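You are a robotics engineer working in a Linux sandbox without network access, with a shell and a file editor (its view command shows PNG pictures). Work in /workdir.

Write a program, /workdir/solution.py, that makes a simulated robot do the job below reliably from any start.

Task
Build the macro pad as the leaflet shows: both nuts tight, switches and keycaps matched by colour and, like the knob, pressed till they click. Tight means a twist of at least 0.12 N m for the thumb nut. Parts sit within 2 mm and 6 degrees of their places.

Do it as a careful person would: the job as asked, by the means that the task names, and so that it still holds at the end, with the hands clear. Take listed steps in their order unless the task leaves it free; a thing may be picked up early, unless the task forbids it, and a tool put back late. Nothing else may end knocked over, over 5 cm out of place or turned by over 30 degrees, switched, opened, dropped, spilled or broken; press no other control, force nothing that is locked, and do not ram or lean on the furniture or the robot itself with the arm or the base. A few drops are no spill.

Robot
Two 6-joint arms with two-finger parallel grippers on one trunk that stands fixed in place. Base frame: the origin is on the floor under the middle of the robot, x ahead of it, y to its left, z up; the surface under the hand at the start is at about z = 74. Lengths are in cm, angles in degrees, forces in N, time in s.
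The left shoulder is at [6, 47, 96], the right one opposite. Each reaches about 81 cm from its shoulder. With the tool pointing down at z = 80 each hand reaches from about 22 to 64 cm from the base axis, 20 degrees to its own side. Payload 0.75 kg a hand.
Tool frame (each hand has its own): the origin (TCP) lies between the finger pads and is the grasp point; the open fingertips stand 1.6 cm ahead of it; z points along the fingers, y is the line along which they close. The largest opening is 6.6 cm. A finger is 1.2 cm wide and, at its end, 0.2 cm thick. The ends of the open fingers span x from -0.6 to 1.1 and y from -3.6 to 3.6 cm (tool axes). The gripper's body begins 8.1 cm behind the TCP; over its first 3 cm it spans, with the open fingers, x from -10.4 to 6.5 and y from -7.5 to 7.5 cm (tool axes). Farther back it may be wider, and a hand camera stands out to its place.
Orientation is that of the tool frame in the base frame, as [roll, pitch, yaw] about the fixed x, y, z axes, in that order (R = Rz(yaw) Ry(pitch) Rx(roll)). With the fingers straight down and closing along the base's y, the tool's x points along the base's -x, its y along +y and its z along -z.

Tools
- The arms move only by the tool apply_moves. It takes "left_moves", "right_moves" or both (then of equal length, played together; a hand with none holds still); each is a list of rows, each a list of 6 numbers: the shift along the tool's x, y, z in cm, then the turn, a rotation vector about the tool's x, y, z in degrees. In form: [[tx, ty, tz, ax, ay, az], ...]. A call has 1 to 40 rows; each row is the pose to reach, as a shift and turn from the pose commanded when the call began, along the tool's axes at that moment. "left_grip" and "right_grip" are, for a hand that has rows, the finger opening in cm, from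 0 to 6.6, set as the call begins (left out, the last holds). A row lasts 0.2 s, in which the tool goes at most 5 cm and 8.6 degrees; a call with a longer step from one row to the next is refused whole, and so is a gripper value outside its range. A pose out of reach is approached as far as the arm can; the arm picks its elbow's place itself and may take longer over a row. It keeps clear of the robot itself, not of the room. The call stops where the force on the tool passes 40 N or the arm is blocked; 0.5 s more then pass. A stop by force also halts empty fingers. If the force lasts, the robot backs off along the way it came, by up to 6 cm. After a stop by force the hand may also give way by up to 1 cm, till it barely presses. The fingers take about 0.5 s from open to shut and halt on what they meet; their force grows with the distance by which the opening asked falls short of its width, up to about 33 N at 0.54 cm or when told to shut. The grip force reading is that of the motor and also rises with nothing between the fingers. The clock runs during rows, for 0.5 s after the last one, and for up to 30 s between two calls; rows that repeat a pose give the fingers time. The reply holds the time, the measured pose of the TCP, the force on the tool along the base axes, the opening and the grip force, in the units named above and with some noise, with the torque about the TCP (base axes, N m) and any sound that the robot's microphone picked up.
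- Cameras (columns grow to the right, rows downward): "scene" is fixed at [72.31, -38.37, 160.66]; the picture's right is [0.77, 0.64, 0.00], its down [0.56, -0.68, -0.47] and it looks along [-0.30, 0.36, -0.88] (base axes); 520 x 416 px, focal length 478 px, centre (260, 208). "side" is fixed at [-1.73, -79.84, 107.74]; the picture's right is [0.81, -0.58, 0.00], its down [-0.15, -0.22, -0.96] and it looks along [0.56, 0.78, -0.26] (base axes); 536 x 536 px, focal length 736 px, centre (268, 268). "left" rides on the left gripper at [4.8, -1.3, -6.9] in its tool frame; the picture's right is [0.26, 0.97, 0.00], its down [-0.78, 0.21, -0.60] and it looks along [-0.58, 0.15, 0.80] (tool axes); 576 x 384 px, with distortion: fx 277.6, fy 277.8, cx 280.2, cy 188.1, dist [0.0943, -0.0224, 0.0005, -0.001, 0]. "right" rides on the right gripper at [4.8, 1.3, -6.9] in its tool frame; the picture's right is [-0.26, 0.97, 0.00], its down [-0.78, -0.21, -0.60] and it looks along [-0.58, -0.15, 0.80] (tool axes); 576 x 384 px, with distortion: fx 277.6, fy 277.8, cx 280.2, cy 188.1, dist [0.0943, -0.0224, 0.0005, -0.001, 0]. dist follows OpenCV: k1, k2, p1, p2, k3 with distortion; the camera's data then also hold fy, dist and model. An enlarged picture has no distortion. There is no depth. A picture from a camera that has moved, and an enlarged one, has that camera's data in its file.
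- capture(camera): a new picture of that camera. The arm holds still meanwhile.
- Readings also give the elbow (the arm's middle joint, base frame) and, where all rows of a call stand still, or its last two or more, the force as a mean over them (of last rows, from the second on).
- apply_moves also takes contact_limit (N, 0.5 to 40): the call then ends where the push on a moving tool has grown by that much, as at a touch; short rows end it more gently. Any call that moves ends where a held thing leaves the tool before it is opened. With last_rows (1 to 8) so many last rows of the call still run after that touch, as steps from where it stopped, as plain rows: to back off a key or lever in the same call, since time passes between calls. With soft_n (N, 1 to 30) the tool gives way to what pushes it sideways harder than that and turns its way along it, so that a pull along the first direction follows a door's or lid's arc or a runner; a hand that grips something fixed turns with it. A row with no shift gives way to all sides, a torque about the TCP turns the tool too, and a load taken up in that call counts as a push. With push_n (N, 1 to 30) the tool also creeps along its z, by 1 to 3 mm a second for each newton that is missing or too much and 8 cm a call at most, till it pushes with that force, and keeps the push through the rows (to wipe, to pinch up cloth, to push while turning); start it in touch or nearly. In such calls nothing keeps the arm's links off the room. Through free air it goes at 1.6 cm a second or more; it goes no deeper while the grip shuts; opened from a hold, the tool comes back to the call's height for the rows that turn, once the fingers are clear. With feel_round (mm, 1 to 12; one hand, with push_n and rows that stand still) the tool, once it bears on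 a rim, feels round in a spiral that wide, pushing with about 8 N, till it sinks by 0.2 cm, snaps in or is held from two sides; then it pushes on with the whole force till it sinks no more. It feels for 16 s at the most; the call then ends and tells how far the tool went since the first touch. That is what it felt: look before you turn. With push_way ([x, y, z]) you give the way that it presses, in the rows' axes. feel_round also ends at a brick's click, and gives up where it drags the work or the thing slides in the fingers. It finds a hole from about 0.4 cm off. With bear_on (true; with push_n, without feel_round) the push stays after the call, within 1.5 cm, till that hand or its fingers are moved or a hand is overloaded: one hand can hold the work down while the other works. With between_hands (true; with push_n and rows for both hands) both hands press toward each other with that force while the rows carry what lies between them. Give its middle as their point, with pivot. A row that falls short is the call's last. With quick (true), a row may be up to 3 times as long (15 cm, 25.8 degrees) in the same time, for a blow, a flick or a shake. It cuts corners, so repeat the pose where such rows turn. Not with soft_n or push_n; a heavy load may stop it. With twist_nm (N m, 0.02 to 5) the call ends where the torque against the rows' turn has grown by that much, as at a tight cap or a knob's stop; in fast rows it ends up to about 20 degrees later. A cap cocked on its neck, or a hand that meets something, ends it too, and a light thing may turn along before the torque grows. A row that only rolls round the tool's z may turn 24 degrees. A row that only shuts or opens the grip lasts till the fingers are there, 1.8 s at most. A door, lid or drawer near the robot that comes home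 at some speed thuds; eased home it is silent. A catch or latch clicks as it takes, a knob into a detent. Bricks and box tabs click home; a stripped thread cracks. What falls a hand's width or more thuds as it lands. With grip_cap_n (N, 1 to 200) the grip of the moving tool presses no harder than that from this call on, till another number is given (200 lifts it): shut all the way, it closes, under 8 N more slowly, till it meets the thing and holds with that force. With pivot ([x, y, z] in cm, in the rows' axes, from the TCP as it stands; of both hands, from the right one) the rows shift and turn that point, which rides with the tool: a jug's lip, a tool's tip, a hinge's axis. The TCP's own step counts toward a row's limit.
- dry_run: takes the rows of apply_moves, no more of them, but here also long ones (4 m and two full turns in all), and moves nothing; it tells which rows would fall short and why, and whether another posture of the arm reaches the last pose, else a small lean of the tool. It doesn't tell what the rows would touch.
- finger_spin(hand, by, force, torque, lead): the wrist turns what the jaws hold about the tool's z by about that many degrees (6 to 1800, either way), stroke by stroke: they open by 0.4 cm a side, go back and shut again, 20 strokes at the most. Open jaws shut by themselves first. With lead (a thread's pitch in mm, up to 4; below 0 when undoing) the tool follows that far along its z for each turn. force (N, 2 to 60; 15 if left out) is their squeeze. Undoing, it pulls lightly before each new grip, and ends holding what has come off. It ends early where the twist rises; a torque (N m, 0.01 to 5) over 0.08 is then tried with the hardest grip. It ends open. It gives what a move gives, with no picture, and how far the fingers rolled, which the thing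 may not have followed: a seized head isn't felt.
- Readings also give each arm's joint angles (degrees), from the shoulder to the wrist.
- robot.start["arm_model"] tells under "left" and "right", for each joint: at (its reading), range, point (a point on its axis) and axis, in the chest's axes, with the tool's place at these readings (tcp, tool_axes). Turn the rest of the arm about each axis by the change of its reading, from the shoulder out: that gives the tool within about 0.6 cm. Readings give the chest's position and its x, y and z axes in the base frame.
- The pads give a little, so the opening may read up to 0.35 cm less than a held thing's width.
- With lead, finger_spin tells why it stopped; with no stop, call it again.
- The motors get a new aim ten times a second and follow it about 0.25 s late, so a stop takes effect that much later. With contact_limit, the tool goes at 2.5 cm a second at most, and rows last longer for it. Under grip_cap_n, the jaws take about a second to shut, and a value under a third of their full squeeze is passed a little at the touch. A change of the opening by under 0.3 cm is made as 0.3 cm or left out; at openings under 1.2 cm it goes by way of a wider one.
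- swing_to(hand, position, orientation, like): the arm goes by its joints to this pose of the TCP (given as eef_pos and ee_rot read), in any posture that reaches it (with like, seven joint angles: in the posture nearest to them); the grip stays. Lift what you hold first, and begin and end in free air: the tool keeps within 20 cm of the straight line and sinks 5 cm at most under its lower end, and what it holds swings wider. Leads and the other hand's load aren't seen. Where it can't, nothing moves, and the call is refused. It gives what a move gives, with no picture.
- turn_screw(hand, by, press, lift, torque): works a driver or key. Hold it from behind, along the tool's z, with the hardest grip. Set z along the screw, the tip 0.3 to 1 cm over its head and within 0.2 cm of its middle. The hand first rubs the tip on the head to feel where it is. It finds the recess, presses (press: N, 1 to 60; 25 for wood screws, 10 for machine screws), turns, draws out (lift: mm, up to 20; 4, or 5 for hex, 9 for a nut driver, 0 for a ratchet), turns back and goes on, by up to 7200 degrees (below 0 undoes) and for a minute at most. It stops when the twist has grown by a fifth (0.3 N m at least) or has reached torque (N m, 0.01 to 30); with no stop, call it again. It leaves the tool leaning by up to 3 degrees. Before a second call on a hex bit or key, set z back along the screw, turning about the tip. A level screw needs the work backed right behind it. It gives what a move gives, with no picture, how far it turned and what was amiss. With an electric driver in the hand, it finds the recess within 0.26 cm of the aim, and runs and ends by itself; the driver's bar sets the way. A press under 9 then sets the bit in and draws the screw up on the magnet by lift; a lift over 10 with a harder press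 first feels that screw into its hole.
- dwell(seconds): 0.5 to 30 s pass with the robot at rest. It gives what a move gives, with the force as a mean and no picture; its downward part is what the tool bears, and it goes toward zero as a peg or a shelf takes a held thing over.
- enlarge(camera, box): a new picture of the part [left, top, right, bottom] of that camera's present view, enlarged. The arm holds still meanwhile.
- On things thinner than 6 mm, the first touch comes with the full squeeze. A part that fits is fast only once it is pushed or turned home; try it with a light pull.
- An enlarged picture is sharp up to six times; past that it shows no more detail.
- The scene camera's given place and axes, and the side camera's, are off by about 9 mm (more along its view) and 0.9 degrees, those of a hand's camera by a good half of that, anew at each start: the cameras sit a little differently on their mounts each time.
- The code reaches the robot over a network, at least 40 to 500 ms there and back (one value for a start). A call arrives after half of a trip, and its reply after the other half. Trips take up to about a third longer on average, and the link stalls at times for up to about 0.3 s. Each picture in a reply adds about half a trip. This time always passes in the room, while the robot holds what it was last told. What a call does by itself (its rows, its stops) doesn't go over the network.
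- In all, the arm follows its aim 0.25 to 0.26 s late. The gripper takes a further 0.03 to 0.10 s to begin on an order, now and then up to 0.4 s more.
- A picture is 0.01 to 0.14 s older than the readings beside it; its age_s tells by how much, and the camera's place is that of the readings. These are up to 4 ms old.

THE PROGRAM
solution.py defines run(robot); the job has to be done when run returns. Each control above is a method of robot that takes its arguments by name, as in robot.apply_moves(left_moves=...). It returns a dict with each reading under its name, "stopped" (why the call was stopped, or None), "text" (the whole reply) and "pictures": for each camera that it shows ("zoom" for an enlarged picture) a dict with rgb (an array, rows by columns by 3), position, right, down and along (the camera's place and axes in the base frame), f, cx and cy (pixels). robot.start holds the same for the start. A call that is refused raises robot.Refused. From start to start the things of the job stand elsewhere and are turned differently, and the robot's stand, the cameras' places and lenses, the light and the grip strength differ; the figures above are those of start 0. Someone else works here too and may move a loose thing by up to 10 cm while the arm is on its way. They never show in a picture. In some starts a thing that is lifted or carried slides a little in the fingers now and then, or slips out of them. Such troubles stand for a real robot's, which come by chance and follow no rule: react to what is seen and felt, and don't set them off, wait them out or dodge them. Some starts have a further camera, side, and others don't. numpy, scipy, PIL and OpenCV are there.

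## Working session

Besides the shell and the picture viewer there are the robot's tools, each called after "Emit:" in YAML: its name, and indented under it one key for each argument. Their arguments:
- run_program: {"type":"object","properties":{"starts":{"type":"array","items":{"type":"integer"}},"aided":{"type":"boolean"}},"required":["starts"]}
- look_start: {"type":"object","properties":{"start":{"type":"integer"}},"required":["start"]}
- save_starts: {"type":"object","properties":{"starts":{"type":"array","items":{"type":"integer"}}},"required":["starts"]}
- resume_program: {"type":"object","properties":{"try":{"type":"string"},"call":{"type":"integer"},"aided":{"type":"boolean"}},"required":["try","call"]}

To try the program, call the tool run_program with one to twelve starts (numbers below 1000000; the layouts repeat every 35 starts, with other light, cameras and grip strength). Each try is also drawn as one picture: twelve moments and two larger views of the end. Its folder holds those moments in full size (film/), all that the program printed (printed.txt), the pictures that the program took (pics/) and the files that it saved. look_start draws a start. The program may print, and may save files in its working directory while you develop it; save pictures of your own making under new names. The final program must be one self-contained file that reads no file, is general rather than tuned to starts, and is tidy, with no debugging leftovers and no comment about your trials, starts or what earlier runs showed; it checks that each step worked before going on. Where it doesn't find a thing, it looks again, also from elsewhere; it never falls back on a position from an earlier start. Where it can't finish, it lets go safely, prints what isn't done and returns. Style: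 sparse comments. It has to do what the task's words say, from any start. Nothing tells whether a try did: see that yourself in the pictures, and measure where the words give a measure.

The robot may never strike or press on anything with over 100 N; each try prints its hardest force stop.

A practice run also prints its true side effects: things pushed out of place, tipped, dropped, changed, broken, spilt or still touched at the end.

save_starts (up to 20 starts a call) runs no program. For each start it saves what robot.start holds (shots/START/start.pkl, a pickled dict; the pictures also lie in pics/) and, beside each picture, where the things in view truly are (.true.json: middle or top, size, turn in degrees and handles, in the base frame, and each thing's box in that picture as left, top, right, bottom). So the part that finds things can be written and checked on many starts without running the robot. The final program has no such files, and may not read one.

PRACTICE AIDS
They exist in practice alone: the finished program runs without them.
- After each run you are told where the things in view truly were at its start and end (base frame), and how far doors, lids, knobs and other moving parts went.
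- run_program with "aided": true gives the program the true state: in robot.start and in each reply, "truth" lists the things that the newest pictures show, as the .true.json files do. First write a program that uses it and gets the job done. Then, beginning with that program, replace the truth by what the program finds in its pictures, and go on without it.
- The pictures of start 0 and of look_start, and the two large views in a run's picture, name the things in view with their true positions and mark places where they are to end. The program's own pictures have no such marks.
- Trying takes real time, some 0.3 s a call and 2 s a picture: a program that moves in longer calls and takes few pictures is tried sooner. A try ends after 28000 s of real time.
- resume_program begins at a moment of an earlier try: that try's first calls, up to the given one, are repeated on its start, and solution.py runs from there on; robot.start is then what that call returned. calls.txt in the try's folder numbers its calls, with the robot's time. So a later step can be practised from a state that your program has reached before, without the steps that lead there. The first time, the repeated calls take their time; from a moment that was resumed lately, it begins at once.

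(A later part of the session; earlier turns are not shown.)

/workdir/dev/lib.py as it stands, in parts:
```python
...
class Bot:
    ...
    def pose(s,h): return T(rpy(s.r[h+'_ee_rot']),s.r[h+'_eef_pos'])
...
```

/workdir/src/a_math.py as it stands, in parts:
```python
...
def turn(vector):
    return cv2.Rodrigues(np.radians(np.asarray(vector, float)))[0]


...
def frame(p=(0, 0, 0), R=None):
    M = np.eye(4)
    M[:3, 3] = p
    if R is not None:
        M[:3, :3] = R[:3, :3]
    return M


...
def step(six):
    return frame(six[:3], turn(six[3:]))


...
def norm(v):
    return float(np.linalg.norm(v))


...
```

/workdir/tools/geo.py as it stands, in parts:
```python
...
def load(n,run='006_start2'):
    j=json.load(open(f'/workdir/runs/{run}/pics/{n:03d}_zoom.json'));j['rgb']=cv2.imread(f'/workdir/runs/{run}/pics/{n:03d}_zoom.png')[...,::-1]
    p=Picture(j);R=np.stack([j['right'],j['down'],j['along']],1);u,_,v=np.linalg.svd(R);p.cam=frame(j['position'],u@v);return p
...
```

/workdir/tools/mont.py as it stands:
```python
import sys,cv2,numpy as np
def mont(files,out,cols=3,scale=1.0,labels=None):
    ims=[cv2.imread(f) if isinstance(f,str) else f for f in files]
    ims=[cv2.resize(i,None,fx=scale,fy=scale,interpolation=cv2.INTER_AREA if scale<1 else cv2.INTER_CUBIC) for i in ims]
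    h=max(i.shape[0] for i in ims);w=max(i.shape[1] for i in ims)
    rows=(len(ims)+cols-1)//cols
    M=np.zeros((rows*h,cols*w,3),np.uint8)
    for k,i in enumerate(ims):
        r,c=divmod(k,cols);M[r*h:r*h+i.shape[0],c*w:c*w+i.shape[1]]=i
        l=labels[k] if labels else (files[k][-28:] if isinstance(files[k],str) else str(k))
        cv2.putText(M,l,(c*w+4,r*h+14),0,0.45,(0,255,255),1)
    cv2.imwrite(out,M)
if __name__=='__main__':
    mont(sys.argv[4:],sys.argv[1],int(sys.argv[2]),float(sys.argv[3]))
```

```bash
cd /workdir && ls start0/pics runs/010_start15 runs/010_start15/pics && python3 tools/mont.py view/m1.png 2 1.0 start0/pics/000_scene.png start0/pics/000_side.png start0/pics/000_left.png start0/pics/000_right.png; cat tools/cal1.py tools/cal2.py; cat tools/geo2.py tools/geo3.py
```

```text
runs/010_start15:
calls.txt
film
film.png
log.pkl
pics
printed.txt
solution.py

runs/010_start15/pics:
000_left.json
000_left.png
000_right.json
000_right.png
000_scene.json
000_scene.png
000_side.json
000_side.png
004_zoom.json
004_zoom.png
007_zoom.json
007_zoom.png
009_zoom.json
009_zoom.png
011_zoom.json
011_zoom.png
016_zoom.json
016_zoom.png
017_right.json
017_right.png
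022_zoom.json
022_zoom.png
023_right.json
023_right.png
030_zoom.json
030_zoom.png
033_zoom.json
033_zoom.png
037_zoom.json
037_zoom.png
040_zoom.json
040_zoom.png
044_zoom.json
044_zoom.png
048_zoom.json
048_zoom.png
051_zoom.json
051_zoom.png
055_zoom.json
055_zoom.png
059_zoom.json
059_zoom.png
061_zoom.json
061_zoom.png

start0/pics:
000_left.json
000_left.png
000_right.json
000_right.png
000_scene.json
000_scene.png
000_side.json
000_side.png
import sys;__name__='x'
exec(open('/workdir/tools/geo1.py').read().replace("def search(","def search0("))
exec(open('/workdir/src/c_fit.py').read())
sh={'macro pad case':case(H=1.58,fl=0.98,pl=5.35,pw=2.68,u0=-4.06,u1=-2.95,sr=0.245,sh=3.1,br=0.57),'switch plate':plate(fo=1.09),'circuit board':board(t=0.47,dr=0.135,e=0.66,eh=1.14,sh=2.42,st=2.54,u0=-3.94,u1=-3.12,uy=3.06,uz=0.25)}
def truepose(t):
    x,y,_=t['centre']
    if t['name']=='macro pad case':return flat(x,y,74,t['yaw'])
    if t['name']=='switch plate':return flat(x,y,75.3,t['yaw'])
    return flat(x,y,74,t['yaw'])@flat(0,-0.28,0)
D={}
for st in (5,15,32):
    log=pickle.load(open(f'/workdir/runs/007_start{st}/log.pkl','rb'));tr={t['name']:t for t in log[0][2]['truth']};obs=[]
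    for n,k,r in log:
        if n=='swing_to':cmd=k
        if n!='enlarge':continue
        z=r['pictures']['zoom'];p=Picture(z);R=np.stack([z['right'],z['down'],z['along']],1);u,_,v=np.linalg.svd(R);cam=frame(z['position'],u@v)
        P=truepose(tr[k['what']]);f=search(p,sh[k['what']],[inv(cam)@P@flat(0,0,0,a) for a in(-4,0,4)],3.5,(1,1,1,4,4,4))[0]
        f=fit(p,sh[k['what']],f.pose,(1,1,1,4,4,4),0.12)
        h=k['camera'];q=r[h+'_joint angles']
        obs.append(dict(h=h,what=k['what'],P=P,cam=cam,pose=f.pose,info=f.info,score=f.score,count=f.count,q=np.array(q[:2]+q[3:]),tool=frame(r[h+'_eef_pos'],Rotation.from_euler('xyz',r[h+'_ee_rot'],degrees=True).as_matrix()),cmd=frame(cmd['position'],Rotation.from_euler('xyz',cmd['orientation'],degrees=True).as_matrix()),force=r[h+'_wrist_force']))
    print(st,[(o['h'][0]+o['what'][0],round(o['score'],2)) for o in obs if o['score']<0.62],len(obs))
    D[st]=obs
pickle.dump(D,open('/workdir/dev/cal1.pkl','wb'))
import sys,pickle;sys.path.insert(0,'/workdir/dev')
from kin import fk
exec(open('/workdir/src/a_math.py').read())
np.set_printoptions(precision=2,suppress=True,linewidth=200)
D=pickle.load(open('/workdir/dev/cal1.pkl','rb'))
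X0={'left':frame((4.8,-1.3,-6.9),turn((-31.15,-24.0,72.5))),'right':frame((4.8,1.3,-6.9),turn((-25.66,-33.42,100.83)))}
def exactq(h,q,tool):
    return least_squares(lambda x:np.r_[gap(tool,fk(h,x))/[.004,.004,.004,.03,.03,.03],(x-q)/.03],q).x
for st,obs in D.items():
    for o in obs:o['qe']=exactq(o['h'],o['q'],o['tool'])
def grav(q):
    a=np.radians(q);u=np.sin(a[1]+0.196);f=np.sin(a[1]+a[2]);w=np.sin(a[1]+a[2])*np.cos(a[4])+np.cos(a[1]+a[2])*np.sin(a[4])*np.cos(a[3])
    return u,f,w
def run(model,n,sig,name):
  print(name)
  for st,obs in D.items():
    for h in('left','right'):
        O=[o for o in obs if o['h']==h and o['score']>0.55];names=sorted(set(o['what'] for o in O))
        def errs(x):
            return np.array([gap(o['P']@flat(*x[n+3*names.index(o['what']):][:2],0,x[n+3*names.index(o['what'])+2]),model(h,o,x)@o['pose']) for o in O])
        def res(x): return np.r_[(errs(x)/[.05,.05,.05,.15,.15,.15]).ravel(),x[:n]/sig,x[n:]/np.tile([.04,.04,.3],len(names))]
        s=least_squares(res,np.zeros(n+3*len(names)),loss='soft_l1');e=errs(s.x)
        print(' ',st,h[0],len(O),'rms',1.48*np.median(np.abs(e),0),'x',s.x[:n])
if __name__=='__main__':
    run(lambda h,o,x:fk(h,o['qe']+x[:6])@X0[h]@step(x[6:12]),12,np.r_[[3]*6,[.5]*3,[.5]*3],'offsets+mount')
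    def m2(h,o,x):
        u,f,w=grav(o['qe']);d=x[:6].copy();d[1]+=x[12]*(u+0.6*f+0.15*w);d[2]+=x[13]*(f+0.3*w);d[4]+=x[14]*w
        return fk(h,o['qe']+d)@X0[h]@step(x[6:12])
    run(m2,15,np.r_[[3]*6,[.5]*3,[.5]*3,2,2,2],'+flex')
    def m3(h,o,x):
        return frame((6,47 if h=='left' else -47,96))@step(x[15:21])@frame((-6,-47 if h=='left' else 47,-96))@m2(h,o,x)
    run(m3,21,np.r_[[3]*6,[.5]*3,[.5]*3,2,2,2,[.5]*3,[1]*3],'+base')
import sys,glob
exec(open('/workdir/tools/geo.py').read().replace("def search(","def search0("))
exec(open('/workdir/src/c_fit.py').read())
X0={'left':frame((4.8,-1.3,-6.9),turn((-31.15,-24.0,72.5))),'right':frame((4.8,1.3,-6.9),turn((-25.66,-33.42,100.83)))}
X=X0['left']@step([-0.06,0.17,-0.25,0.49,-0.11,-0.05])
pics=[load(n,'010_start15') for n in(4,7,9)];W=[6.6,4.0,1.79]
def tri(obs):
    A=[];b=[]
    for k,s,uv in obs:
        d=unit(X[:3,:3]@pics[k].ray(uv));o=X[:3,3]-[0,s*W[k]/2,0];M=np.eye(3)-np.outer(d,d);A.append(M);b.append(M@o)
    return np.linalg.lstsq(np.vstack(A),np.concatenate(b),rcond=None)[0]
print(tri([(0,1,(477,183)),(2,1,(369,159))]),tri([(0,1,(454,224)),(2,1,(340,235))]),tri([(0,-1,(119,92)),(2,-1,(207,117))]))
def fingers(w,xa=-0.6,xb=0.6,ya=-0.1,yb=0.05,xc=-1.6,xd=1.6,yc=0.0,yd=1.2,zt=1.6):
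    s=Shape()
    for g in(1,-1):
        y=lambda a,b:sorted((g*(w/2+a),g*(w/2+b)))
        s.body(oblong(xc,xd,*y(yc,yd),-1.5),oblong(xa,xb,*y(ya,yb),zt))
    s.edges=[(*e[:4],False) for e in s.edges if max(e[0][2],e[1][2])>0]
    return s
par=dict(xa=-0.6,xb=0.6,ya=-0.1,yb=0.05,xc=-1.5,xd=1.5,yc=0.0,yd=1.0,zt=1.6);free=list(par);pose=inv(X)
for reach in (40,30,20,12,6,3,2):
    obs=[]
    for p,w in zip(pics,W):
        sh=fingers(w,**par);a,b=sh.table()[:2];P,Tg,E=outline(p,sh,pose,3);px,al,n=across(p,pose,P,Tg);off,st=find_edges(p,px,al,n,reach,1);ok=st[:,0]>10
        t=((P-a[E])*(b-a)[E]).sum(1)/((b-a)[E]**2).sum(1);obs.append((E[ok],t[ok],n[ok],((px*n).sum(1)+off[:,0])[ok]))
    def res(x):
        r=[]
        for p,w,(E,t,n,tg) in zip(pics,W,obs):
            a,b=fingers(w,**dict(zip(free,x))).table()[:2];r.append((p.project(apply(inv(X)@step(x[-6:]),a[E]+(b-a)[E]*t[:,None]))*n).sum(1)-tg)
        return np.r_[np.concatenate(r),x[-6:]*[100,3,100,1,100,1],(x[:-6]-[par[k] for k in free])*3]
    s=least_squares(res,np.r_[[par[k] for k in free],np.zeros(6)],loss='cauchy',f_scale=reach/3);par=dict(zip(free,s.x));pose=inv(X)@step(s.x[-6:])
print({k:round(float(v),3) for k,v in par.items()},s.x[-6:],np.median(np.abs(s.fun)))
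mont([draw(p,[(fingers(w,**par),pose)]) for p,w in zip(pics,W)],'/workdir/view/m1.png',3)
import sys,glob,inspect
exec(open('/workdir/tools/geo.py').read().replace("def search(","def search0("))
exec(open('/workdir/src/c_fit.py').read())
defs=lambda f:{k:v.default for k,v in inspect.signature(f).parameters.items()}
def switch(b0=0.66,b1=0.7,z1=0.5,fl=0.78,z2=0.6,h0=0.74,z3=0.8,h1=0.55,z4=1.15,c=0.08,dk=0.33,a=0.2,t=0.06,z5=1.5):
    s=Shape().body(square(b0,0),square(b1,z1)).body(square(fl,z1),square(fl,z2)).body(square(h0,z2,cut=c),square(h0,z3,cut=c),square(h1,z4,cut=c)).paint(square(dk,z4+0.005))
    cr=[(a,-t),(a,t),(t,t),(t,a),(-t,a),(-t,t),(-a,t),(-a,-t),(-t,-t),(-t,-a),(t,-a),(t,-t)]
    s.body(polygon(cr,z4),polygon(cr,z5),convex=False,foot=False).solid(oblong(-a,a,-t,t,z4),oblong(-a,a,-t,t,z5)).solid(oblong(-t,t,-a,a,z4),oblong(-t,t,-a,a,z5))
    return s
def cap(h0=0.9,h1=0.86,z1=0.35,h2=0.66,z2=1.2,c=0.06,c2=0.05):
    return Shape().body(square(h0,0,cut=c),square(h1,z1,cut=c),square(h2,z2,cut=c2))
def nut(r=0.9,z1=0.93,r2=0.85,z2=1.0,hr=0.27):
    return Shape().body(circle(r,0),circle(r,z1),circle(r2,z2)).paint(circle(hr,z2,sides=12))
out=[]
def go(make,items,fixed,rounds):
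    pics=[];poses=[];sh=make()
    for run,n,uv,yaw in items:
        p=load(n,run);p.k=1.5
        d=p.cam[:3,:3]@p.ray(uv);P=p.cam[:3,3]+d*(74.7-p.cam[2,3])/d[2];base=inv(p.cam)@flat(P[0],P[1],74,yaw)
        cands=[frame(base[:3,3]*k,base)@flat(0,0,0,a) for k in(0.88,0.94,1,1.06,1.12) for a in ((-5,0,5) if yaw is not None and make!=nut else (0,))]
        f=search(p,sh,cands,0.5,(1,1,1,3,3,5),0.04,6)[0];pics.append(p);poses.append(f.pose);print(n,round(f.score,2),end='; ')
    d=defs(make);par,poses=adjust(make,d,[k for k in d if k not in fixed],pics,poses,rounds)
    sh=make(**par)
    for p,q in zip(pics,poses):
        im=draw(p,[(sh,q)]);c=p.project(apply(q,[0,0,0.7])).astype(int);im=cv2.copyMakeBorder(im,200,200,200,200,0);out.append(im[c[1]+50:c[1]+350,c[0]+50:c[0]+350])
A,B='006_start2','010_start15'
go(switch,[(A,49,(142,200),-52),(A,54,(205,105),-52),(B,37,(355,75),-92),(B,40,(365,65),-92),(B,30,(330,100),-92),(B,33,(330,100),-92)][:int(sys.argv[1])],['fl'],(6,5,4,3,2,2))
go(cap,[(A,60,(735-576,190),-78),(A,64,(210,120),-78),(A,67,(165,180),-78),(B,55,(485,320),-95)][:3],['h0'],(6,5,4,3,2,2))
go(nut,[(A,43,(272,205),0),(A,46,(243,190),0)],['r'],(5,4,3,2))
mont(out,'/workdir/view/m1.png',5)
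```

View /workdir/view/m1.png

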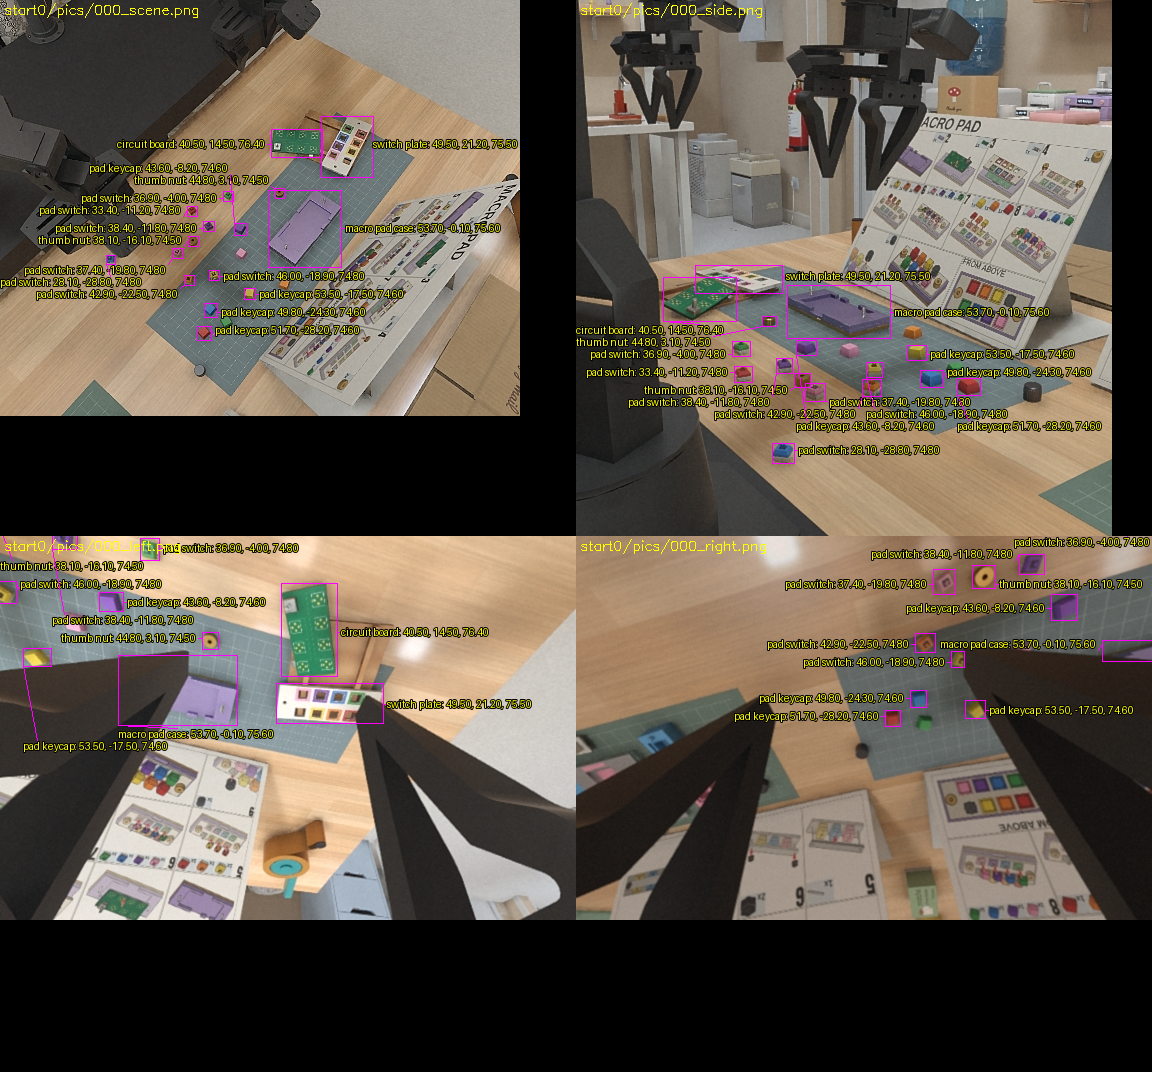

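```bash
cd /workdir && python3 - <<'E'
import pickle,json,glob,numpy as np
for s in (0,3,7,11,20,33):
    d=pickle.load(open(f'shots/{s}/start.pkl','rb'))
    if s==0: print([k for k in d]); print(d['arm_model']['left'] if 0 else '')
    print(s,d['chest position'],d['chest axes'],d['left_eef_pos'],d['right_eef_pos'],d['left_ee_rot'])
zs=[]
for s in range(35):
    t=json.load(open(glob.glob(f'shots/{s}/pics/*scene.true.json')[0]))
    t=t if isinstance(t,list) else t.get('things',t)
    zs.append([x['centre'][2] for x in t if x['name']=='macro pad case'])
print(zs); print(t[0])
E
```

```text
['stopped', 'text', 'time', 'left_eef_pos', 'left_ee_rot', 'left_wrist_force', 'left_ft_torque', 'left_width', 'left_gripper_force', 'left_joint angles', 'left_elbow', 'right_eef_pos', 'right_ee_rot', 'right_wrist_force', 'right_ft_torque', 'right_width', 'right_gripper_force', 'right_joint angles', 'right_elbow', 'chest position', 'chest axes', 'pictures', 'arm_model']

0 [0.01, 0.0, 96.0] [[1.0, 0.0, 0.0], [0.0, 1.0, 0.0], [0.0, 0.0, 1.0]] [34.15, 9.05, 102.2] [36.24, -28.62, 99.49] [179.0, -0.8, 179.8]
3 [0.0, -0.01, 96.0] [[1.0, 0.0, 0.0], [0.0, 1.0, 0.0], [0.0, 0.0, 1.0]] [31.58, 15.92, 104.69] [28.08, -6.44, 103.53] [179.1, -0.7, 179.9]
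7 [-0.02, -0.01, 96.01] [[1.0, 0.0004, 0.0], [-0.0004, 1.0, 0.0], [0.0, 0.0, 1.0]] [26.88, 10.83, 106.71] [34.4, -23.74, 105.01] [178.9, -0.6, 179.8]
11 [0.01, 0.0, 95.99] [[1.0, 0.0, 0.0], [0.0, 1.0, 0.0], [0.0, 0.0, 1.0]] [37.43, 18.42, 99.84] [31.39, -16.22, 107.71] [179.2, -0.9, 179.9]
20 [-0.0, -0.0, 96.01] [[1.0, 0.0, 0.0], [0.0, 1.0, 0.0], [0.0, 0.0, 1.0]] [30.86, 17.41, 107.28] [37.68, -17.93, 98.49] [179.1, -0.8, 179.9]
33 [0.01, -0.0, 96.01] [[1.0, 0.0, 0.0], [0.0, 1.0, 0.0], [0.0, 0.0, 1.0]] [35.07, 22.66, 98.16] [28.22, -5.76, 105.8] [179.3, -0.9, 179.8]
[[75.6], [75.6], [75.6], [75.6], [75.6], [75.6], [75.6], [75.6], [75.6], [75.6], [75.6], [75.6], [75.6], [75.6], [75.6], [75.6], [75.6], [75.6], [75.6], [75.6], [75.6], [75.6], [75.6], [75.6], [75.6], [75.6], [75.6], [75.6], [75.6], [75.6], [75.6], [75.6], [75.6], [75.6], [75.6]]
{'name': 'macro pad case', 'centre': [55.8, 10.4, 75.6], 'size': [15.6, 6.6, 3.3], 'yaw': 101.0, 'tilt': 0, 'foot_top_z': [74.0, 77.3], 'box': [255, 178, 316, 242]}
```

```bash
cd /workdir && cat > src/d_arm.py <<'E'


# ---------------------------------------------------------------- the arms

AXES = (2, 1, 1, 2, 1, 2)
LINKS = ((0, 0, 0), (0, 0, 0), (5.955, 0, 30), (0, 0, 30), (0, 0, 0), (0, 0, 0))
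HAND = 20.0
LOWEST, HIGHEST = np.array([-120, -95, 22, -100, 12, -168.0]), np.array([120, 67.5, 165, 100, 120, 168.0])
PLAY = np.array([0.3, 0.75, 0.4, 0.1, 0.15, 0.3])
MOUNT = {'left': frame((4.8, -1.3, -6.9), turn((-31.15, -24.0, 72.5))),
         'right': frame((4.8, 1.3, -6.9), turn((-25.66, -33.42, 100.83)))}
DOWN = np.diag([-1.0, 1.0, -1.0, 1.0])


class Trouble(Exception):
    pass


def downward(point, yaw=0.0, lean=0.0):
    """A tool pose; at yaw 0 the camera is on the side of -x and a lean points the fingers toward +x."""
    return frame(point, turn((0, 0, yaw)) @ turn((0, -lean, 0))) @ DOWN


def loads(q):
    """How each of three flex terms bends the joints."""
    a = np.radians(q)
    upper, fore = np.sin(a[1] + 0.196), np.sin(a[1] + a[2])
    hand = fore * np.cos(a[4]) + np.cos(a[1] + a[2]) * np.sin(a[4]) * np.cos(a[3])
    out = np.zeros((6, 3))
    out[1, 0], out[2, 1], out[4, 2] = upper + 0.6 * fore + 0.15 * hand, fore + 0.3 * hand, hand
    return out


def sag(q):
    return np.array([0, -0.9 * loads(q)[1, 0], -0.55, 0, 0, 0])


class Arm:
    """One arm. Poses are true ones: errors holds its joint offsets, flex and camera mount."""

    def __init__(self, robot, state, hand):
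        self.robot, self.state, self.hand = robot, state, hand
        side = 1 if hand == 'right' else -1
        self.signs = np.array([side, 1, 1, side, 1, side])
        self.shoulder = np.array([6.0, -47.0 * side, 96.0])
        self.errors = np.zeros(15)
        self.way = np.zeros(6)

    def call(self, name, **arguments):
        reply = getattr(self.robot, name)(**arguments)
        self.state.update(reply)
        return reply

    def reading(self, name):
        return np.array(self.state[f'{self.hand}_{name}'], float)

    def chain(self, q):
        frames = [frame(self.shoulder)]
        for axis, link, angle in zip(AXES, LINKS, q * self.signs):
            frames.append(frames[-1] @ frame(link, turn(np.eye(3)[axis] * angle)))
        return frames[1:] + [frames[-1] @ frame((0, 0, HAND))]

    def rates(self, frames, pose):
        """Shift and turn of a pose that rides on the hand, in its own axes, per degree of each joint."""
        axes = np.array([F[:3, k] for F, k in zip(frames, AXES)]) * self.signs[:, None]
        levers = pose[:3, 3] - np.array([F[:3, 3] for F in frames[:6]])
        return np.c_[np.radians(np.cross(axes, levers)) @ pose[:3, :3], axes @ pose[:3, :3]].T

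    def joints(self):
        """The joint readings, sharpened by the finer reading of the TCP."""
        q = np.delete(self.reading('joint angles'), 2)
        frames = self.chain(q)
        read = frame(self.reading('eef_pos'), Rotation.from_euler('xyz', self.reading('ee_rot'), True).as_matrix())
        weight = np.array([5, 5, 5, 1, 1, 1.0])
        A = np.r_[self.rates(frames, frames[-1]) * weight[:, None], np.eye(6)]
        return q + np.linalg.lstsq(A, np.r_[gap(frames[-1], read) * weight, np.zeros(6)], rcond=None)[0]

    def bend(self, q):
        return self.errors[:6] + loads(q) @ self.errors[6:9]

    def tool(self, q=None):
        q = self.joints() if q is None else q
        return self.chain(q + self.bend(q))[-1]

    def mount(self):
        return MOUNT[self.hand] @ step(self.errors[9:])

    def solve(self, pose):
        """Joint readings that put the tool at a pose; None if it is out of reach."""
        wrist = pose[:3, 3] - HAND * pose[:3, 2] - self.shoulder
        out, upper, fore = np.hypot(*wrist[:2]), norm(LINKS[2]), norm(LINKS[3])
        cosine = (wrist @ wrist - upper ** 2 - fore ** 2) / (2 * upper * fore)
        if abs(cosine) >= 1:
            return None
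        elbow, kink = np.arccos(cosine), np.arctan2(LINKS[2][0], LINKS[2][2])
        rise = np.arctan2(out, wrist[2]) - np.arctan2(fore * np.sin(elbow), upper + fore * cosine)
        q = np.degrees([np.arctan2(wrist[1], wrist[0]), rise - kink, elbow + kink])
        W = (turn((0, 0, q[0])) @ turn((0, q[1] + q[2], 0))).T @ pose[:3, :3]
        q = np.r_[q, np.degrees([np.arctan2(W[1, 2], W[0, 2]), np.arccos(np.clip(W[2, 2], -1, 1)),
                                 np.arctan2(W[2, 1], -W[2, 0])])] * self.signs
        q = q - self.bend(q - self.bend(q))
        return q if np.all((q > LOWEST) & (q < HIGHEST)) else None

    def play(self, path, grip=None, hold=0, **options):
        """Run the joints through a path, one row each, aiming ahead by their sag and friction."""
        before, way = self.joints(), self.way
        first = before + sag(before) + PLAY * way
        start, rows, last = self.chain(first)[-1], [], before
        for q in path:
            way, last = np.clip(way + (q - last) / 0.08, -1, 1), q
            aim = q + sag(q) + PLAY * way
            rows.append(gap(start, self.chain(aim)[-1]).tolist())
        options[f'{self.hand}_moves'] = rows + rows[-1:] * hold
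        if grip is not None:
            options[f'{self.hand}_grip'] = float(np.clip(grip, 0, 6.6))
        reply = self.call('apply_moves', **options)
        now = self.joints()
        slack = np.clip((aim - now - sag(now)) / PLAY, -1, 1)
        self.way = np.where((np.abs(now - before) > 0.3) & (np.abs(way) == 1), way, slack)
        return reply

    def sweep(self, goal, pace=3.2, **options):
        """Go to joint angles along the straight line in joint space."""
        start = self.joints()
        marks = [self.chain(q)[-1] for q in np.linspace(start, goal, 9)]
        hops = np.array([gap(a, b) for a, b in zip(marks, marks[1:])])
        need = 8 * max(np.linalg.norm(hops[:, :3], axis=1).max() / pace, np.linalg.norm(hops[:, 3:], axis=1).max() / 6)
        return self.follow([start + (goal - start) * s for s in easing(need)], **options)

    def slide(self, pose, pace=2.0, **options):
        """Go to a pose along the straight line in space."""
        start = self.tool()
        hop = gap(start, pose)
        path = [self.solve(start @ step(hop * s)) for s in easing(max(norm(hop[:3]) / pace, norm(hop[3:]) / 5))]
        if path[-1] is None:
            raise Trouble(f'the {self.hand} hand cannot reach {pose[:3, 3].round(1)}')
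        return self.follow([q for q in path if q is not None], **options)

    def follow(self, path, **options):
        for k in range(0, len(path), 34):
            reply = self.play(path[k:k + 34], **options)
            if reply['stopped']:
                break
        return reply

    def settle(self, pose, point=(0, 0, TIP_Z), side=0.03, height=0.07):
        """Close in on a pose: by all joints while far off, then by the wrist, which sticks least."""
        point = frame(point)
        for attempt in range(7):
            q = self.joints()
            frames = self.chain(q + self.bend(q))
            here = frames[-1] @ point
            miss = gap(here, pose @ point)
            off = here[:3, :3] @ miss[:3]
            rough = norm(off[:2]) > 0.3 or norm(miss[3:5]) > 1.2
            if not rough and norm(off[:2]) < side and abs(off[2]) < height and abs(miss[5]) < 0.6:
                break
            J = self.rates(frames, here)
            J[:3] = here[:3, :3] @ J[:3]
            weight = np.array([30, 30, 30 * (rough or abs(off[2]) > height), 1, 1, 3])
            used = np.array([rough, rough or abs(off[2]) > height, rough, True, True, True], bool)
            change = np.zeros(6)
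            change[used] = np.linalg.lstsq(J[:, used] * weight[:, None], np.r_[off, miss[3:]] * weight, rcond=None)[0]
            self.play([q + change * 0.6, q + change])
        return gap(self.tool() @ point, pose @ point)


def easing(need):
    """Shares of the way for rows that start and end gently and are at most 1 / need long."""
    count = int(np.ceil(need)) + 3
    speed = np.minimum(np.minimum(np.arange(1, count + 1) / 2, np.arange(count, 0, -1) ** 1.5 / 6), 1)
    return np.cumsum(speed) / speed.sum()
E
cat > dev/load.py <<'E'
import glob,sys
def load(g,skip=()):
    for f in sorted(glob.glob('/workdir/src/*.py')):
        if f.split('/')[-1][0] not in skip: exec(compile(open(f).read(),f,'exec'),g)
    g['np'].set_printoptions(precision=2,suppress=True,linewidth=200)
E
cat > solution.py <<'E'
import sys; sys.path.insert(0,'/workdir/dev')
from load import load; load(globals())
import pickle
def run(robot):
    state=dict(robot.start);L,R=Arm(robot,state,'left'),Arm(robot,state,'right')
    rng=np.random.default_rng(1);log=[]
    orig=Arm.play
    def play(s,path,**k):
        b=s.joints();w=s.way.copy();r=orig(s,path,**k);log.append((tag,b,w,np.array(path),s.joints(),r['stopped']));return r
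    Arm.play=play
    tag='park'
    R.sweep(R.solve(downward((25,-42,100))))
    for k in range(12):
        p=np.array([rng.uniform(26,38),rng.uniform(0,20),rng.uniform(84,85)]);yaw=rng.uniform(-120,20)
        P=downward(p,yaw);H=downward(p+[0,0,3],yaw)
        tag='sweep';L.sweep(L.solve(H));e0=gap(L.tool(),H)
        tag='slide';L.slide(P,pace=1.0);e1=gap(L.tool(),P);n=len(log)
        tag='settle';e2=L.settle(P);n=len(log)-n
        Q=P@frame((0,0,0.4));tag='down';L.slide(Q,pace=0.2);e3=gap(L.tool(),Q)
        print(e0[:3],e1[:3],e2,n,e3[:3])
    pickle.dump(log,open('log.pkl','wb'))
E
python3 - <<'E'
import sys; sys.path.insert(0,'/workdir/dev')
from load import load; load(globals())
import pickle
d=pickle.load(open('/workdir/shots/0/start.pkl','rb'))
for h in('left','right'):
    a=Arm(None,d,h);a.errors=np.random.randn(15);q=a.joints();print(q,a.solve(a.tool())-q)
print(easing(0.1),easing(1),easing(5),np.diff(easing(5)).max(),np.diff(easing(20)).max())
E
```

```text
[53.41 24.16 63.43  0.03 93.67 53.15] [-0. -0. -0. -0.  0. -0.]
[ 31.36   1.   101.33  -0.12  78.81  31.04] [ 0.  0. -0. -0.  0.  0.]
[0.25 0.68 0.92 1.  ] [0.25 0.68 0.92 1.  ] [0.08 0.25 0.42 0.58 0.75 0.89 0.97 1.  ] 0.1665529501072065 0.04760976010827145
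```

Emit:
run_program:
  starts: [3,40]

```text
start 3: the program ran to its end; ended at 199 s after 108 calls; force stops 0; side effects: none; picture: runs/011_start3/film.png
truly, at the start (base frame, cm): macro pad case middle [53.6, 16.0, 75.6], turned -85.0 degrees; circuit board middle [41.7, 43.9, 76.2], turned -85.0 degrees; switch plate middle [50.5, 38.7, 75.5], turned -78.0 degrees; thumb nut middle [39.5, 7.7, 74.5], turned 111.0 degrees; thumb nut middle [47.1, 5.1, 74.5], turned -47.0 degrees; pad switch middle [42.1, -6.2, 74.8], turned 56.0 degrees; pad switch middle [38.8, 1.1, 74.8], turned -158.0 degrees; pad switch middle [33.7, -0.8, 74.8], turned -27.0 degrees; pad switch middle [37.3, -20.4, 74.8], turned -96.0 degrees; pad switch middle [38.1, 12.7, 74.8], turned -51.0 degrees; pad switch middle [51.1, -9.7, 74.8], turned -108.0 degrees; pad switch middle [46.8, -8.6, 74.8], turned -51.0 degrees; pad keycap middle [43.7, 12.0, 74.6], turned -73.0 degrees; pad keycap middle [48.0, -3.6, 74.6], turned -90.0 degrees; pad keycap middle [54.1, -1.4, 74.6], turned -5.0 degrees; pad keycap middle [45.3, -13.4, 74.6], turned -162.0 degrees
truly, at the end (base frame, cm): macro pad case middle [53.6, 16.0, 75.6], turned -85.0 degrees; circuit board middle [41.7, 43.9, 76.2], turned -85.0 degrees; switch plate middle [50.5, 38.7, 75.5], turned -78.0 degrees; thumb nut middle [39.5, 7.7, 74.5], turned 111.0 degrees; thumb nut middle [47.1, 5.1, 74.5], turned -47.0 degrees; pad switch middle [42.1, -6.2, 74.8], turned 56.0 degrees; pad switch middle [38.8, 1.1, 74.8], turned -158.0 degrees; pad switch middle [33.7, -0.8, 74.8], turned -27.0 degrees; pad switch middle [37.3, -20.4, 74.8], turned -96.0 degrees; pad switch middle [38.1, 12.7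, 74.8], turned -51.0 degrees; pad switch middle [51.1, -9.7, 74.8], turned -108.0 degrees; pad switch middle [46.8, -8.6, 74.8], turned -51.0 degrees; pad keycap middle [43.7, 12.0, 74.6], turned -73.0 degrees; pad keycap middle [48.0, -3.6, 74.6], turned -90.0 degrees; pad keycap middle [54.1, -1.4, 74.6], turned -5.0 degrees; pad keycap middle [45.3, -13.4, 74.6], turned -162.0 degrees
[ 0.01  0.08 -0.23] [ 0.04 -0.01  0.06] [ 0.02 -0.   -0.02  0.24  0.06 -0.14] 1 [-0.09 -0.01 -0.12]
[0.   0.09 0.  ] [0.13 0.   0.06] [-0.13 -0.07 -0.07  0.45 -0.03  0.29] 7 [ 0.03  0.06 -0.  ]
[-0.12 -0.03  0.03] [0.09 0.09 0.06] [ 0.03 -0.02 -0.13  0.49  0.03 -0.05] 7 [ 0.13  0.08 -0.02]
[0.18 0.09 0.24] [-0.09 -0.09 -0.19] [ 0.16  0.01  0.26  0.02  0.42 -0.21] 7 [-0.05  0.05 -0.16]
[-0.08 -0.03 -0.11] [0.12 0.03 0.1 ] [ 0.01  0.03  0.06  0.38  0.07 -0.06] 3 [ 0.03  0.01 -0.08]
[ 0.07 -0.14  0.03] [0.09 0.09 0.03] [-0.04 -0.05  0.04  0.2   0.21 -0.01] 7 [-0.05 -0.07 -0.17]
[-0.01  0.04  0.13] [-0.01 -0.06 -0.15] [ 0.04 -0.12  0.04  0.42  0.49  0.62] 7 [ 0.1  -0.07 -0.03]
[ 0.13 -0.12  0.22] [-0.02  0.13 -0.16] [ 0.09 -0.06  0.21  0.63  0.02  0.07] 7 [-0.15  0.26 -0.38]
[0.09 0.06 0.17] [0.02 0.05 0.12] [ 0.1   0.19  0.21 -0.99  0.46  0.27] 7 [ 0.   -0.01 -0.05]
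[ 0.02 -0.    0.17] [-0.09  0.17 -0.27] [ 0.01  0.01  0.04  0.25 -0.01 -0.12] 4 [ 0.15 -0.   -0.13]
[ 0.08 -0.04  0.27] [-0.02 -0.01 -0.12] [ 0.    0.   -0.12 -0.28  0.38 -0.05] 7 [0.1  0.16 0.01]
[0.05 0.07 0.15] [0.06 0.15 0.03] [ 0.04 -0.05  0.1  -0.07  0.55  0.06] 7 [-0.14 -0.07 -0.15]

start 40: the program ran to its end; ended at 182 s after 113 calls; force stops 0; side effects: none; picture: runs/011_start40/film.png
truly, at the start (base frame, cm): macro pad case middle [44.4, 3.0, 75.6], turned -99.0 degrees; circuit board middle [34.0, 9.4, 75.3], turned -108.0 degrees; switch plate middle [47.7, 29.0, 75.5], turned -77.0 degrees; thumb nut middle [44.3, 14.6, 74.5], turned 47.0 degrees; thumb nut middle [38.6, -8.3, 74.5], turned -85.0 degrees; pad switch middle [26.6, -2.2, 74.8], turned 75.0 degrees; pad switch middle [31.6, -9.3, 74.8], turned -97.0 degrees; pad switch middle [29.0, -14.6, 74.8], turned -56.0 degrees; pad switch middle [41.2, -16.8, 74.8], turned 26.0 degrees; pad switch middle [30.8, -3.6, 74.8], turned 57.0 degrees; pad switch middle [54.7, -8.7, 74.8], turned -115.0 degrees; pad switch middle [35.6, -17.0, 74.8], turned -95.0 degrees; pad keycap middle [36.7, -4.1, 74.6], turned -4.0 degrees; pad keycap middle [47.0, -8.7, 74.6], turned -103.0 degrees; pad keycap middle [41.5, -23.3, 74.6], turned -75.0 degrees; pad keycap middle [48.9, -22.3, 74.6], turned 11.0 degrees
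truly, at the end (base frame, cm): macro pad case middle [44.4, 3.0, 75.6], turned -99.0 degrees; circuit board middle [34.0, 9.4, 75.3], turned -108.0 degrees; switch plate middle [47.7, 29.0, 75.5], turned -77.0 degrees; thumb nut middle [44.3, 14.6, 74.5], turned 47.0 degrees; thumb nut middle [38.6, -8.3, 74.5], turned -85.0 degrees; pad switch middle [26.6, -2.2, 74.8], turned 75.0 degrees; pad switch middle [31.6, -9.3, 74.8], turned -97.0 degrees; pad switch middle [29.0, -14.6, 74.8], turned -56.0 degrees; pad switch middle [41.2, -16.8, 74.8], turned 26.0 degrees; pad switch middle [30.8, -3.6, 74.8], turned 57.0 degrees; pad switch middle [54.7, -8.7, 74.8], turned -115.0 degrees; pad switch middle [35.6, -17.0, 74.8], turned -95.0 degrees; pad keycap middle [36.7, -4.1, 74.6], turned -4.0 degrees; pad keycap middle [47.0, -8.7, 74.6], turned -103.0 degrees; pad keycap middle [41.5, -23.3, 74.6], turned -75.0 degrees; pad keycap middle [48.9, -22.3, 74.6], turned 11.0 degrees
[ 0.14  0.16 -0.1 ] [-0.03 -0.26 -0.07] [ 0.07  0.15  0.17 -0.31  0.08  0.16] 7 [-0.08 -0.08 -0.12]
[-0.04 -0.1  -0.1 ] [0.09 0.06 0.18] [ 0.03 -0.01  0.01  0.28  0.22  0.19] 5 [-0.    0.09 -0.15]
[ 0.12 -0.01  0.29] [0.18 0.17 0.07] [-0.21 -0.02  0.01  0.4  -0.44 -0.06] 7 [ 0.17 -0.08  0.21]
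[0.42 0.13 0.19] [-0.28 -0.12 -0.31] [-0.09 -0.   -0.18  0.02 -0.36 -0.01] 7 [-0.03 -0.03 -0.11]
[-0.12  0.04  0.04] [0.08 0.01 0.05] [-0.18  0.05 -0.29  0.27 -0.39 -0.07] 7 [ 0.18 -0.07 -0.05]
[ 0.   -0.27  0.01] [0.16 0.21 0.09] [-0.02  0.11  0.11 -0.25 -0.22  0.25] 7 [-0.02 -0.35 -0.35]
[ 0.2 -0.   0.1] [-0.07 -0.02 -0.04] [ 0.12 -0.08  0.03  0.19  0.85 -0.36] 7 [-0.07 -0.02 -0.03]
[ 0.03 -0.03  0.07] [ 0.05  0.03 -0.12] [ 0.1  -0.19  0.04  0.81  0.19  0.04] 7 [-0.16  0.1  -0.19]
[-0.18 -0.09  0.1 ] [ 0.14  0.1  -0.08] [ 0.1   0.14  0.13 -0.39 -0.34 -0.05] 7 [0.13 0.05 0.16]
[-0.06  0.07  0.01] [ 0.13 -0.08 -0.12] [-0.02  0.02 -0.01  0.1  -0.24  0.09] 7 [ 0.1  -0.08  0.06]
[-0.12  0.23 -0.06] [ 0.22 -0.15 -0.  ] [ 0.02 -0.02  0.02  0.04  0.09  0.19] 5 [ 0.21 -0.11 -0.  ]
[-0.04 -0.18  0.01] [-0.05  0.18  0.15] [-0.01 -0.01 -0.07  0.56  0.19 -0.02] 3 [ 0.31 -0.02  0.05]
```

```bash
cd /workdir && python3 - <<'E'
import pickle,numpy as np
np.set_printoptions(precision=2,suppress=True,linewidth=200,formatter={'float':lambda x:f'{x:5.2f}'})
log=pickle.load(open('runs/011_start3/log.pkl','rb'))
for tag,b,w,path,a,st in log[5:50]:
    print(f'{tag:6s}','way',w[:5],'want',np.clip((path[-1]-b)[:5],-9,9),'got',np.clip((a-b)[:5],-9,9),'err',(a-path[-1]))
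E
```

```text
sweep  way [-0.72  1.00  1.00  0.58 -1.00] want [ 9.00  6.97 -9.00 -0.04  9.00] got [ 9.00  7.25 -9.00  0.11  9.00] err [ 0.06  0.28 -0.47  0.15  0.67 -0.02]
slide  way [ 1.00  1.00 -1.00 -1.00  1.00] want [-0.06  2.36  2.43 -0.15 -5.28] got [ 0.03  2.17  2.63 -0.34 -5.89] err [ 0.09 -0.19  0.20 -0.19 -0.62 -0.23]
settle way [ 0.01  1.00  1.00 -1.00 -1.00] want [ 0.00  0.00  0.00 -0.02  0.40] got [ 0.01  0.05  0.14  0.01  0.89] err [ 0.01  0.05  0.14  0.03  0.50 -0.02]
settle way [-0.02  0.93  0.65 -1.00  1.00] want [ 0.00  0.00  0.00 -0.05 -0.77] got [ 0.00  0.14  0.03  0.11 -1.13] err [ 0.00  0.14  0.03  0.16 -0.36 -0.01]
settle way [-0.02  0.75  0.56 -1.00 -1.00] want [ 0.00 -0.21  0.00 -0.16  0.35] got [-0.00 -0.26  0.01 -0.25  0.57] err [-0.00 -0.05  0.01 -0.08  0.22  0.04]
settle way [-0.00 -0.94  0.55 -0.16  1.00] want [ 0.00  0.00  0.00  0.10 -0.20] got [ 0.00 -0.08 -0.01  0.12 -0.15] err [ 0.00 -0.08 -0.01  0.03  0.06  0.07]
settle way [-0.02 -0.83  0.57  0.71 -1.00] want [ 0.00  0.13  0.00 -0.04 -0.07] got [ 0.01 -0.02  0.05  0.11 -0.34] err [ 0.01 -0.15  0.05  0.15 -0.27 -0.26]
settle way [-0.06  0.94  0.45 -1.00 -1.00] want [ 0.00  0.12  0.00 -0.18  0.20] got [ 0.00  0.08 -0.01 -0.01  0.25] err [ 0.00 -0.04 -0.01  0.17  0.04 -0.18]
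settle way [-0.07  1.00  0.46 -1.00  0.72] want [ 0.00  0.00  0.00 -0.18 -0.01] got [ 0.01  0.13 -0.01 -0.43  0.27] err [ 0.01  0.13 -0.01 -0.25  0.28  0.42]
down   way [-0.09  0.83  0.49 -1.00 -1.00] want [-0.12  0.53 -0.18  0.53 -0.35] got [-0.09  0.64 -0.37  0.64 -0.14] err [ 0.03  0.11 -0.19  0.11  0.20 -0.13]
sweep  way [-1.00  1.00 -1.00  1.00 -1.00] want [ 1.81  9.00 -9.00 -0.11  9.00] got [ 1.78  9.00 -9.00 -0.02  9.00] err [-0.03 -0.40  0.68  0.09 -0.39 -0.32]
slide  way [ 1.00  1.00 -1.00 -1.00  1.00] want [ 0.03  2.29  1.77 -0.09 -3.95] got [ 0.05  2.39  1.47  0.02 -3.90] err [ 0.02  0.10 -0.30  0.11  0.05  0.10]
settle way [ 0.92  1.00  1.00 -1.00 -1.00] want [ 0.00  0.00  0.00 -0.17  0.31] got [ 0.08  0.07  0.11 -0.33  0.28] err [ 0.08  0.07  0.11 -0.17 -0.03  0.30]
settle way [ 0.66  0.91  0.73 -1.00  1.00] want [ 0.00  0.00  0.00 -0.04 -0.17] got [ 0.02  0.15  0.04  0.01  0.22] err [ 0.02  0.15  0.04  0.05  0.38  0.17]
settle way [ 0.61  0.71  0.63 -1.00 -1.00] want [ 0.00 -0.24  0.00 -0.09 -0.39] got [ 0.01 -0.11 -0.00 -0.19 -0.59] err [ 0.01  0.13 -0.00 -0.10 -0.20  0.07]
settle way [ 0.59 -1.00  0.63 -0.02 -1.00] want [ 0.00 -0.13  0.00  0.08  0.20] got [ 0.02 -0.20  0.01  0.01  0.60] err [ 0.02 -0.06  0.01 -0.07  0.40 -0.03]
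settle way [ 0.51 -0.92  0.61  1.00  1.00] want [ 0.00  0.00  0.00  0.01 -0.38] got [-0.04 -0.04 -0.01  0.21 -0.67] err [-0.04 -0.04 -0.01  0.20 -0.30 -0.17]
settle way [ 0.63 -0.87  0.63 -1.00 -1.00] want [ 0.00  0.10  0.00 -0.11  0.27] got [ 0.03  0.01 -0.01 -0.03  0.57] err [ 0.03 -0.09 -0.01  0.07  0.30 -0.09]
settle way [ 0.52  0.51  0.66 -1.00  1.00] want [ 0.00  0.10  0.00 -0.16 -0.29] got [ 0.02  0.25 -0.02 -0.29 -0.42] err [ 0.02  0.15 -0.02 -0.13 -0.13  0.01]
down   way [ 0.44  0.80  0.71  0.34 -1.00] want [-0.17  0.05  0.45  0.50 -0.60] got [-0.12  0.03  0.51  0.49 -1.10] err [ 0.05 -0.02  0.07 -0.02 -0.50 -0.02]
sweep  way [-1.00  1.00  1.00  1.00 -1.00] want [-7.75 -9.00  9.00  0.02 -9.00] got [-7.55 -9.00  9.00 -0.10 -9.00] err [ 0.20 -0.01 -0.51 -0.11  0.43  0.38]
slide  way [-1.00 -1.00  1.00  1.00 -1.00] want [-0.20  3.22  2.36  0.11 -5.49] got [-0.32  3.32  2.66  0.05 -5.87] err [-0.12  0.10  0.30 -0.06 -0.38 -0.19]
settle way [-1.00  1.00  1.00  1.00 -1.00] want [ 0.00 -0.28  0.00  0.33 -0.05] got [-0.02 -0.46  0.05  0.45  0.21] err [-0.02 -0.18  0.05  0.12  0.26 -0.40]
settle way [-0.92 -1.00  0.88  1.00 -1.00] want [ 0.00  0.15  0.00 -0.07 -0.33] got [-0.13  0.15 -0.01  0.14 -0.53] err [-0.13 -0.00 -0.01  0.20 -0.20 -0.15]
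settle way [-0.48  0.87  0.91 -1.00 -1.00] want [ 0.00  0.00  0.00  0.09  0.22] got [-0.00  0.13  0.00 -0.02  0.42] err [-0.00  0.13  0.00 -0.11  0.20  0.17]
settle way [-0.47  0.69  0.91  1.00  1.00] want [ 0.00 -0.12  0.00  0.12 -0.21] got [-0.01 -0.01  0.01  0.00 -0.14] err [-0.01  0.11  0.01 -0.12  0.07 -0.03]
settle way [-0.45 -0.99  0.89  1.00 -1.00] want [ 0.00 -0.12  0.00  0.14 -0.08] got [-0.08 -0.35  0.04  0.47 -0.46] err [-0.08 -0.23  0.04  0.33 -0.38  0.00]
settle way [-0.17 -1.00  0.79  1.00 -1.00] want [ 0.37  0.43 -0.38 -1.00  0.88] got [ 0.33  0.84 -0.19 -1.11  0.89] err [-0.04  0.40  0.20 -0.11  0.02  0.31]
settle way [ 1.00  1.00 -1.00 -1.00  1.00] want [ 0.00 -0.52  0.00  0.21 -0.29] got [ 0.07 -0.70 -0.33  0.13  0.01] err [ 0.07 -0.18 -0.33 -0.07  0.30 -0.09]
down   way [ 0.78 -1.00 -1.00  1.00 -1.00] want [-0.03  0.76  0.34 -0.01 -0.68] got [ 0.03  0.79  0.69  0.01 -1.23] err [ 0.06  0.03  0.35  0.02 -0.55 -0.07]
sweep  way [ 0.21  1.00  1.00  0.71 -1.00] want [ 8.40  4.84 -9.00 -0.02  9.00] got [ 8.32  5.22 -9.00  0.00  9.00] err [-0.08  0.39 -0.40  0.02  0.67 -0.00]
slide  way [ 1.00  1.00 -1.00  0.29  1.00] want [ 0.08  2.40  2.23 -0.02 -5.28] got [ 0.17  2.23  2.30  0.01 -5.59] err [ 0.09 -0.17  0.07  0.03 -0.30 -0.07]
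settle way [ 0.71  1.00  1.00 -0.26 -1.00] want [ 0.00  0.13  0.00 -0.24  0.21] got [ 0.03  0.23  0.05 -0.10  0.32] err [ 0.03  0.10  0.05  0.14  0.11 -0.13]
settle way [ 0.62  0.87  0.88 -1.00  1.00] want [ 0.00 -0.12  0.00 -0.21 -0.17] got [ 0.03 -0.02  0.04 -0.33 -0.13] err [ 0.03  0.10  0.04 -0.12  0.04  0.06]
settle way [ 0.52 -0.83  0.78 -1.00 -1.00] want [ 0.00 -0.12  0.00  0.05 -0.10] got [ 0.05 -0.22  0.03  0.01 -0.09] err [ 0.05 -0.10  0.03 -0.04  0.00  0.01]
down   way [ 0.34 -0.87  0.71 -0.07 -1.00] want [-0.20  0.58  0.02  0.38 -0.39] got [-0.21  0.65  0.07  0.50 -0.60] err [-0.01  0.07  0.05  0.11 -0.20 -0.20]
sweep  way [-0.96  1.00  0.81  1.00 -1.00] want [-5.98  7.46 -9.00 -0.11  9.00] got [-6.10  7.20 -9.00 -0.15  9.00] err [-0.11 -0.27  0.41 -0.04 -0.16 -0.04]
slide  way [-1.00  1.00 -1.00 -0.03  1.00] want [ 0.11  2.51  1.69  0.04 -4.17] got [ 0.05  2.74  1.18  0.03 -3.82] err [-0.07  0.24 -0.51 -0.01  0.35  0.42]
settle way [ 0.66  1.00  1.00  0.56 -1.00] want [ 0.00  0.00  0.00  0.18  0.29] got [-0.02  0.09  0.30  0.07  0.09] err [-0.02  0.09  0.30 -0.10 -0.20 -0.27]
settle way [ 0.71  0.88  0.26  1.00  1.00] want [ 0.00 -0.21  0.00  0.14 -0.18] got [ 0.15 -0.33  0.10  0.12 -0.07] err [ 0.15 -0.12  0.10 -0.03  0.11  0.42]
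settle way [ 0.20 -1.00  0.01  1.00 -1.00] want [ 0.00  0.00  0.00 -0.36 -0.18] got [ 0.02 -0.07  0.04 -0.52 -0.40] err [ 0.02 -0.07  0.04 -0.16 -0.22 -0.12]
settle way [ 0.13 -0.91 -0.08 -1.00 -1.00] want [ 0.00  0.12  0.00  0.12  0.13] got [ 0.01  0.00  0.07  0.20  0.08] err [ 0.01 -0.11  0.07  0.08 -0.06 -0.34]
settle way [ 0.09  0.71 -0.27 -0.36  1.00] want [ 0.00  0.00  0.00 -0.11  0.01] got [ 0.01  0.01  0.02  0.10  0.01] err [ 0.01  0.01  0.02  0.21 -0.01 -0.08]
settle way [ 0.06  0.69 -0.31 -1.00  1.00] want [ 0.00  0.00  0.00 -0.23 -0.03] got [ 0.01  0.01  0.03 -0.23  0.02] err [ 0.01  0.01  0.03  0.01  0.05 -0.00]
settle way [ 0.04  0.68 -0.38 -1.00  0.37] want [ 0.00  0.00  0.00 -0.02 -0.09] got [ 0.01 -0.01 -0.02 -0.01  0.10] err [ 0.01 -0.01 -0.02  0.01  0.20 -0.00]
```

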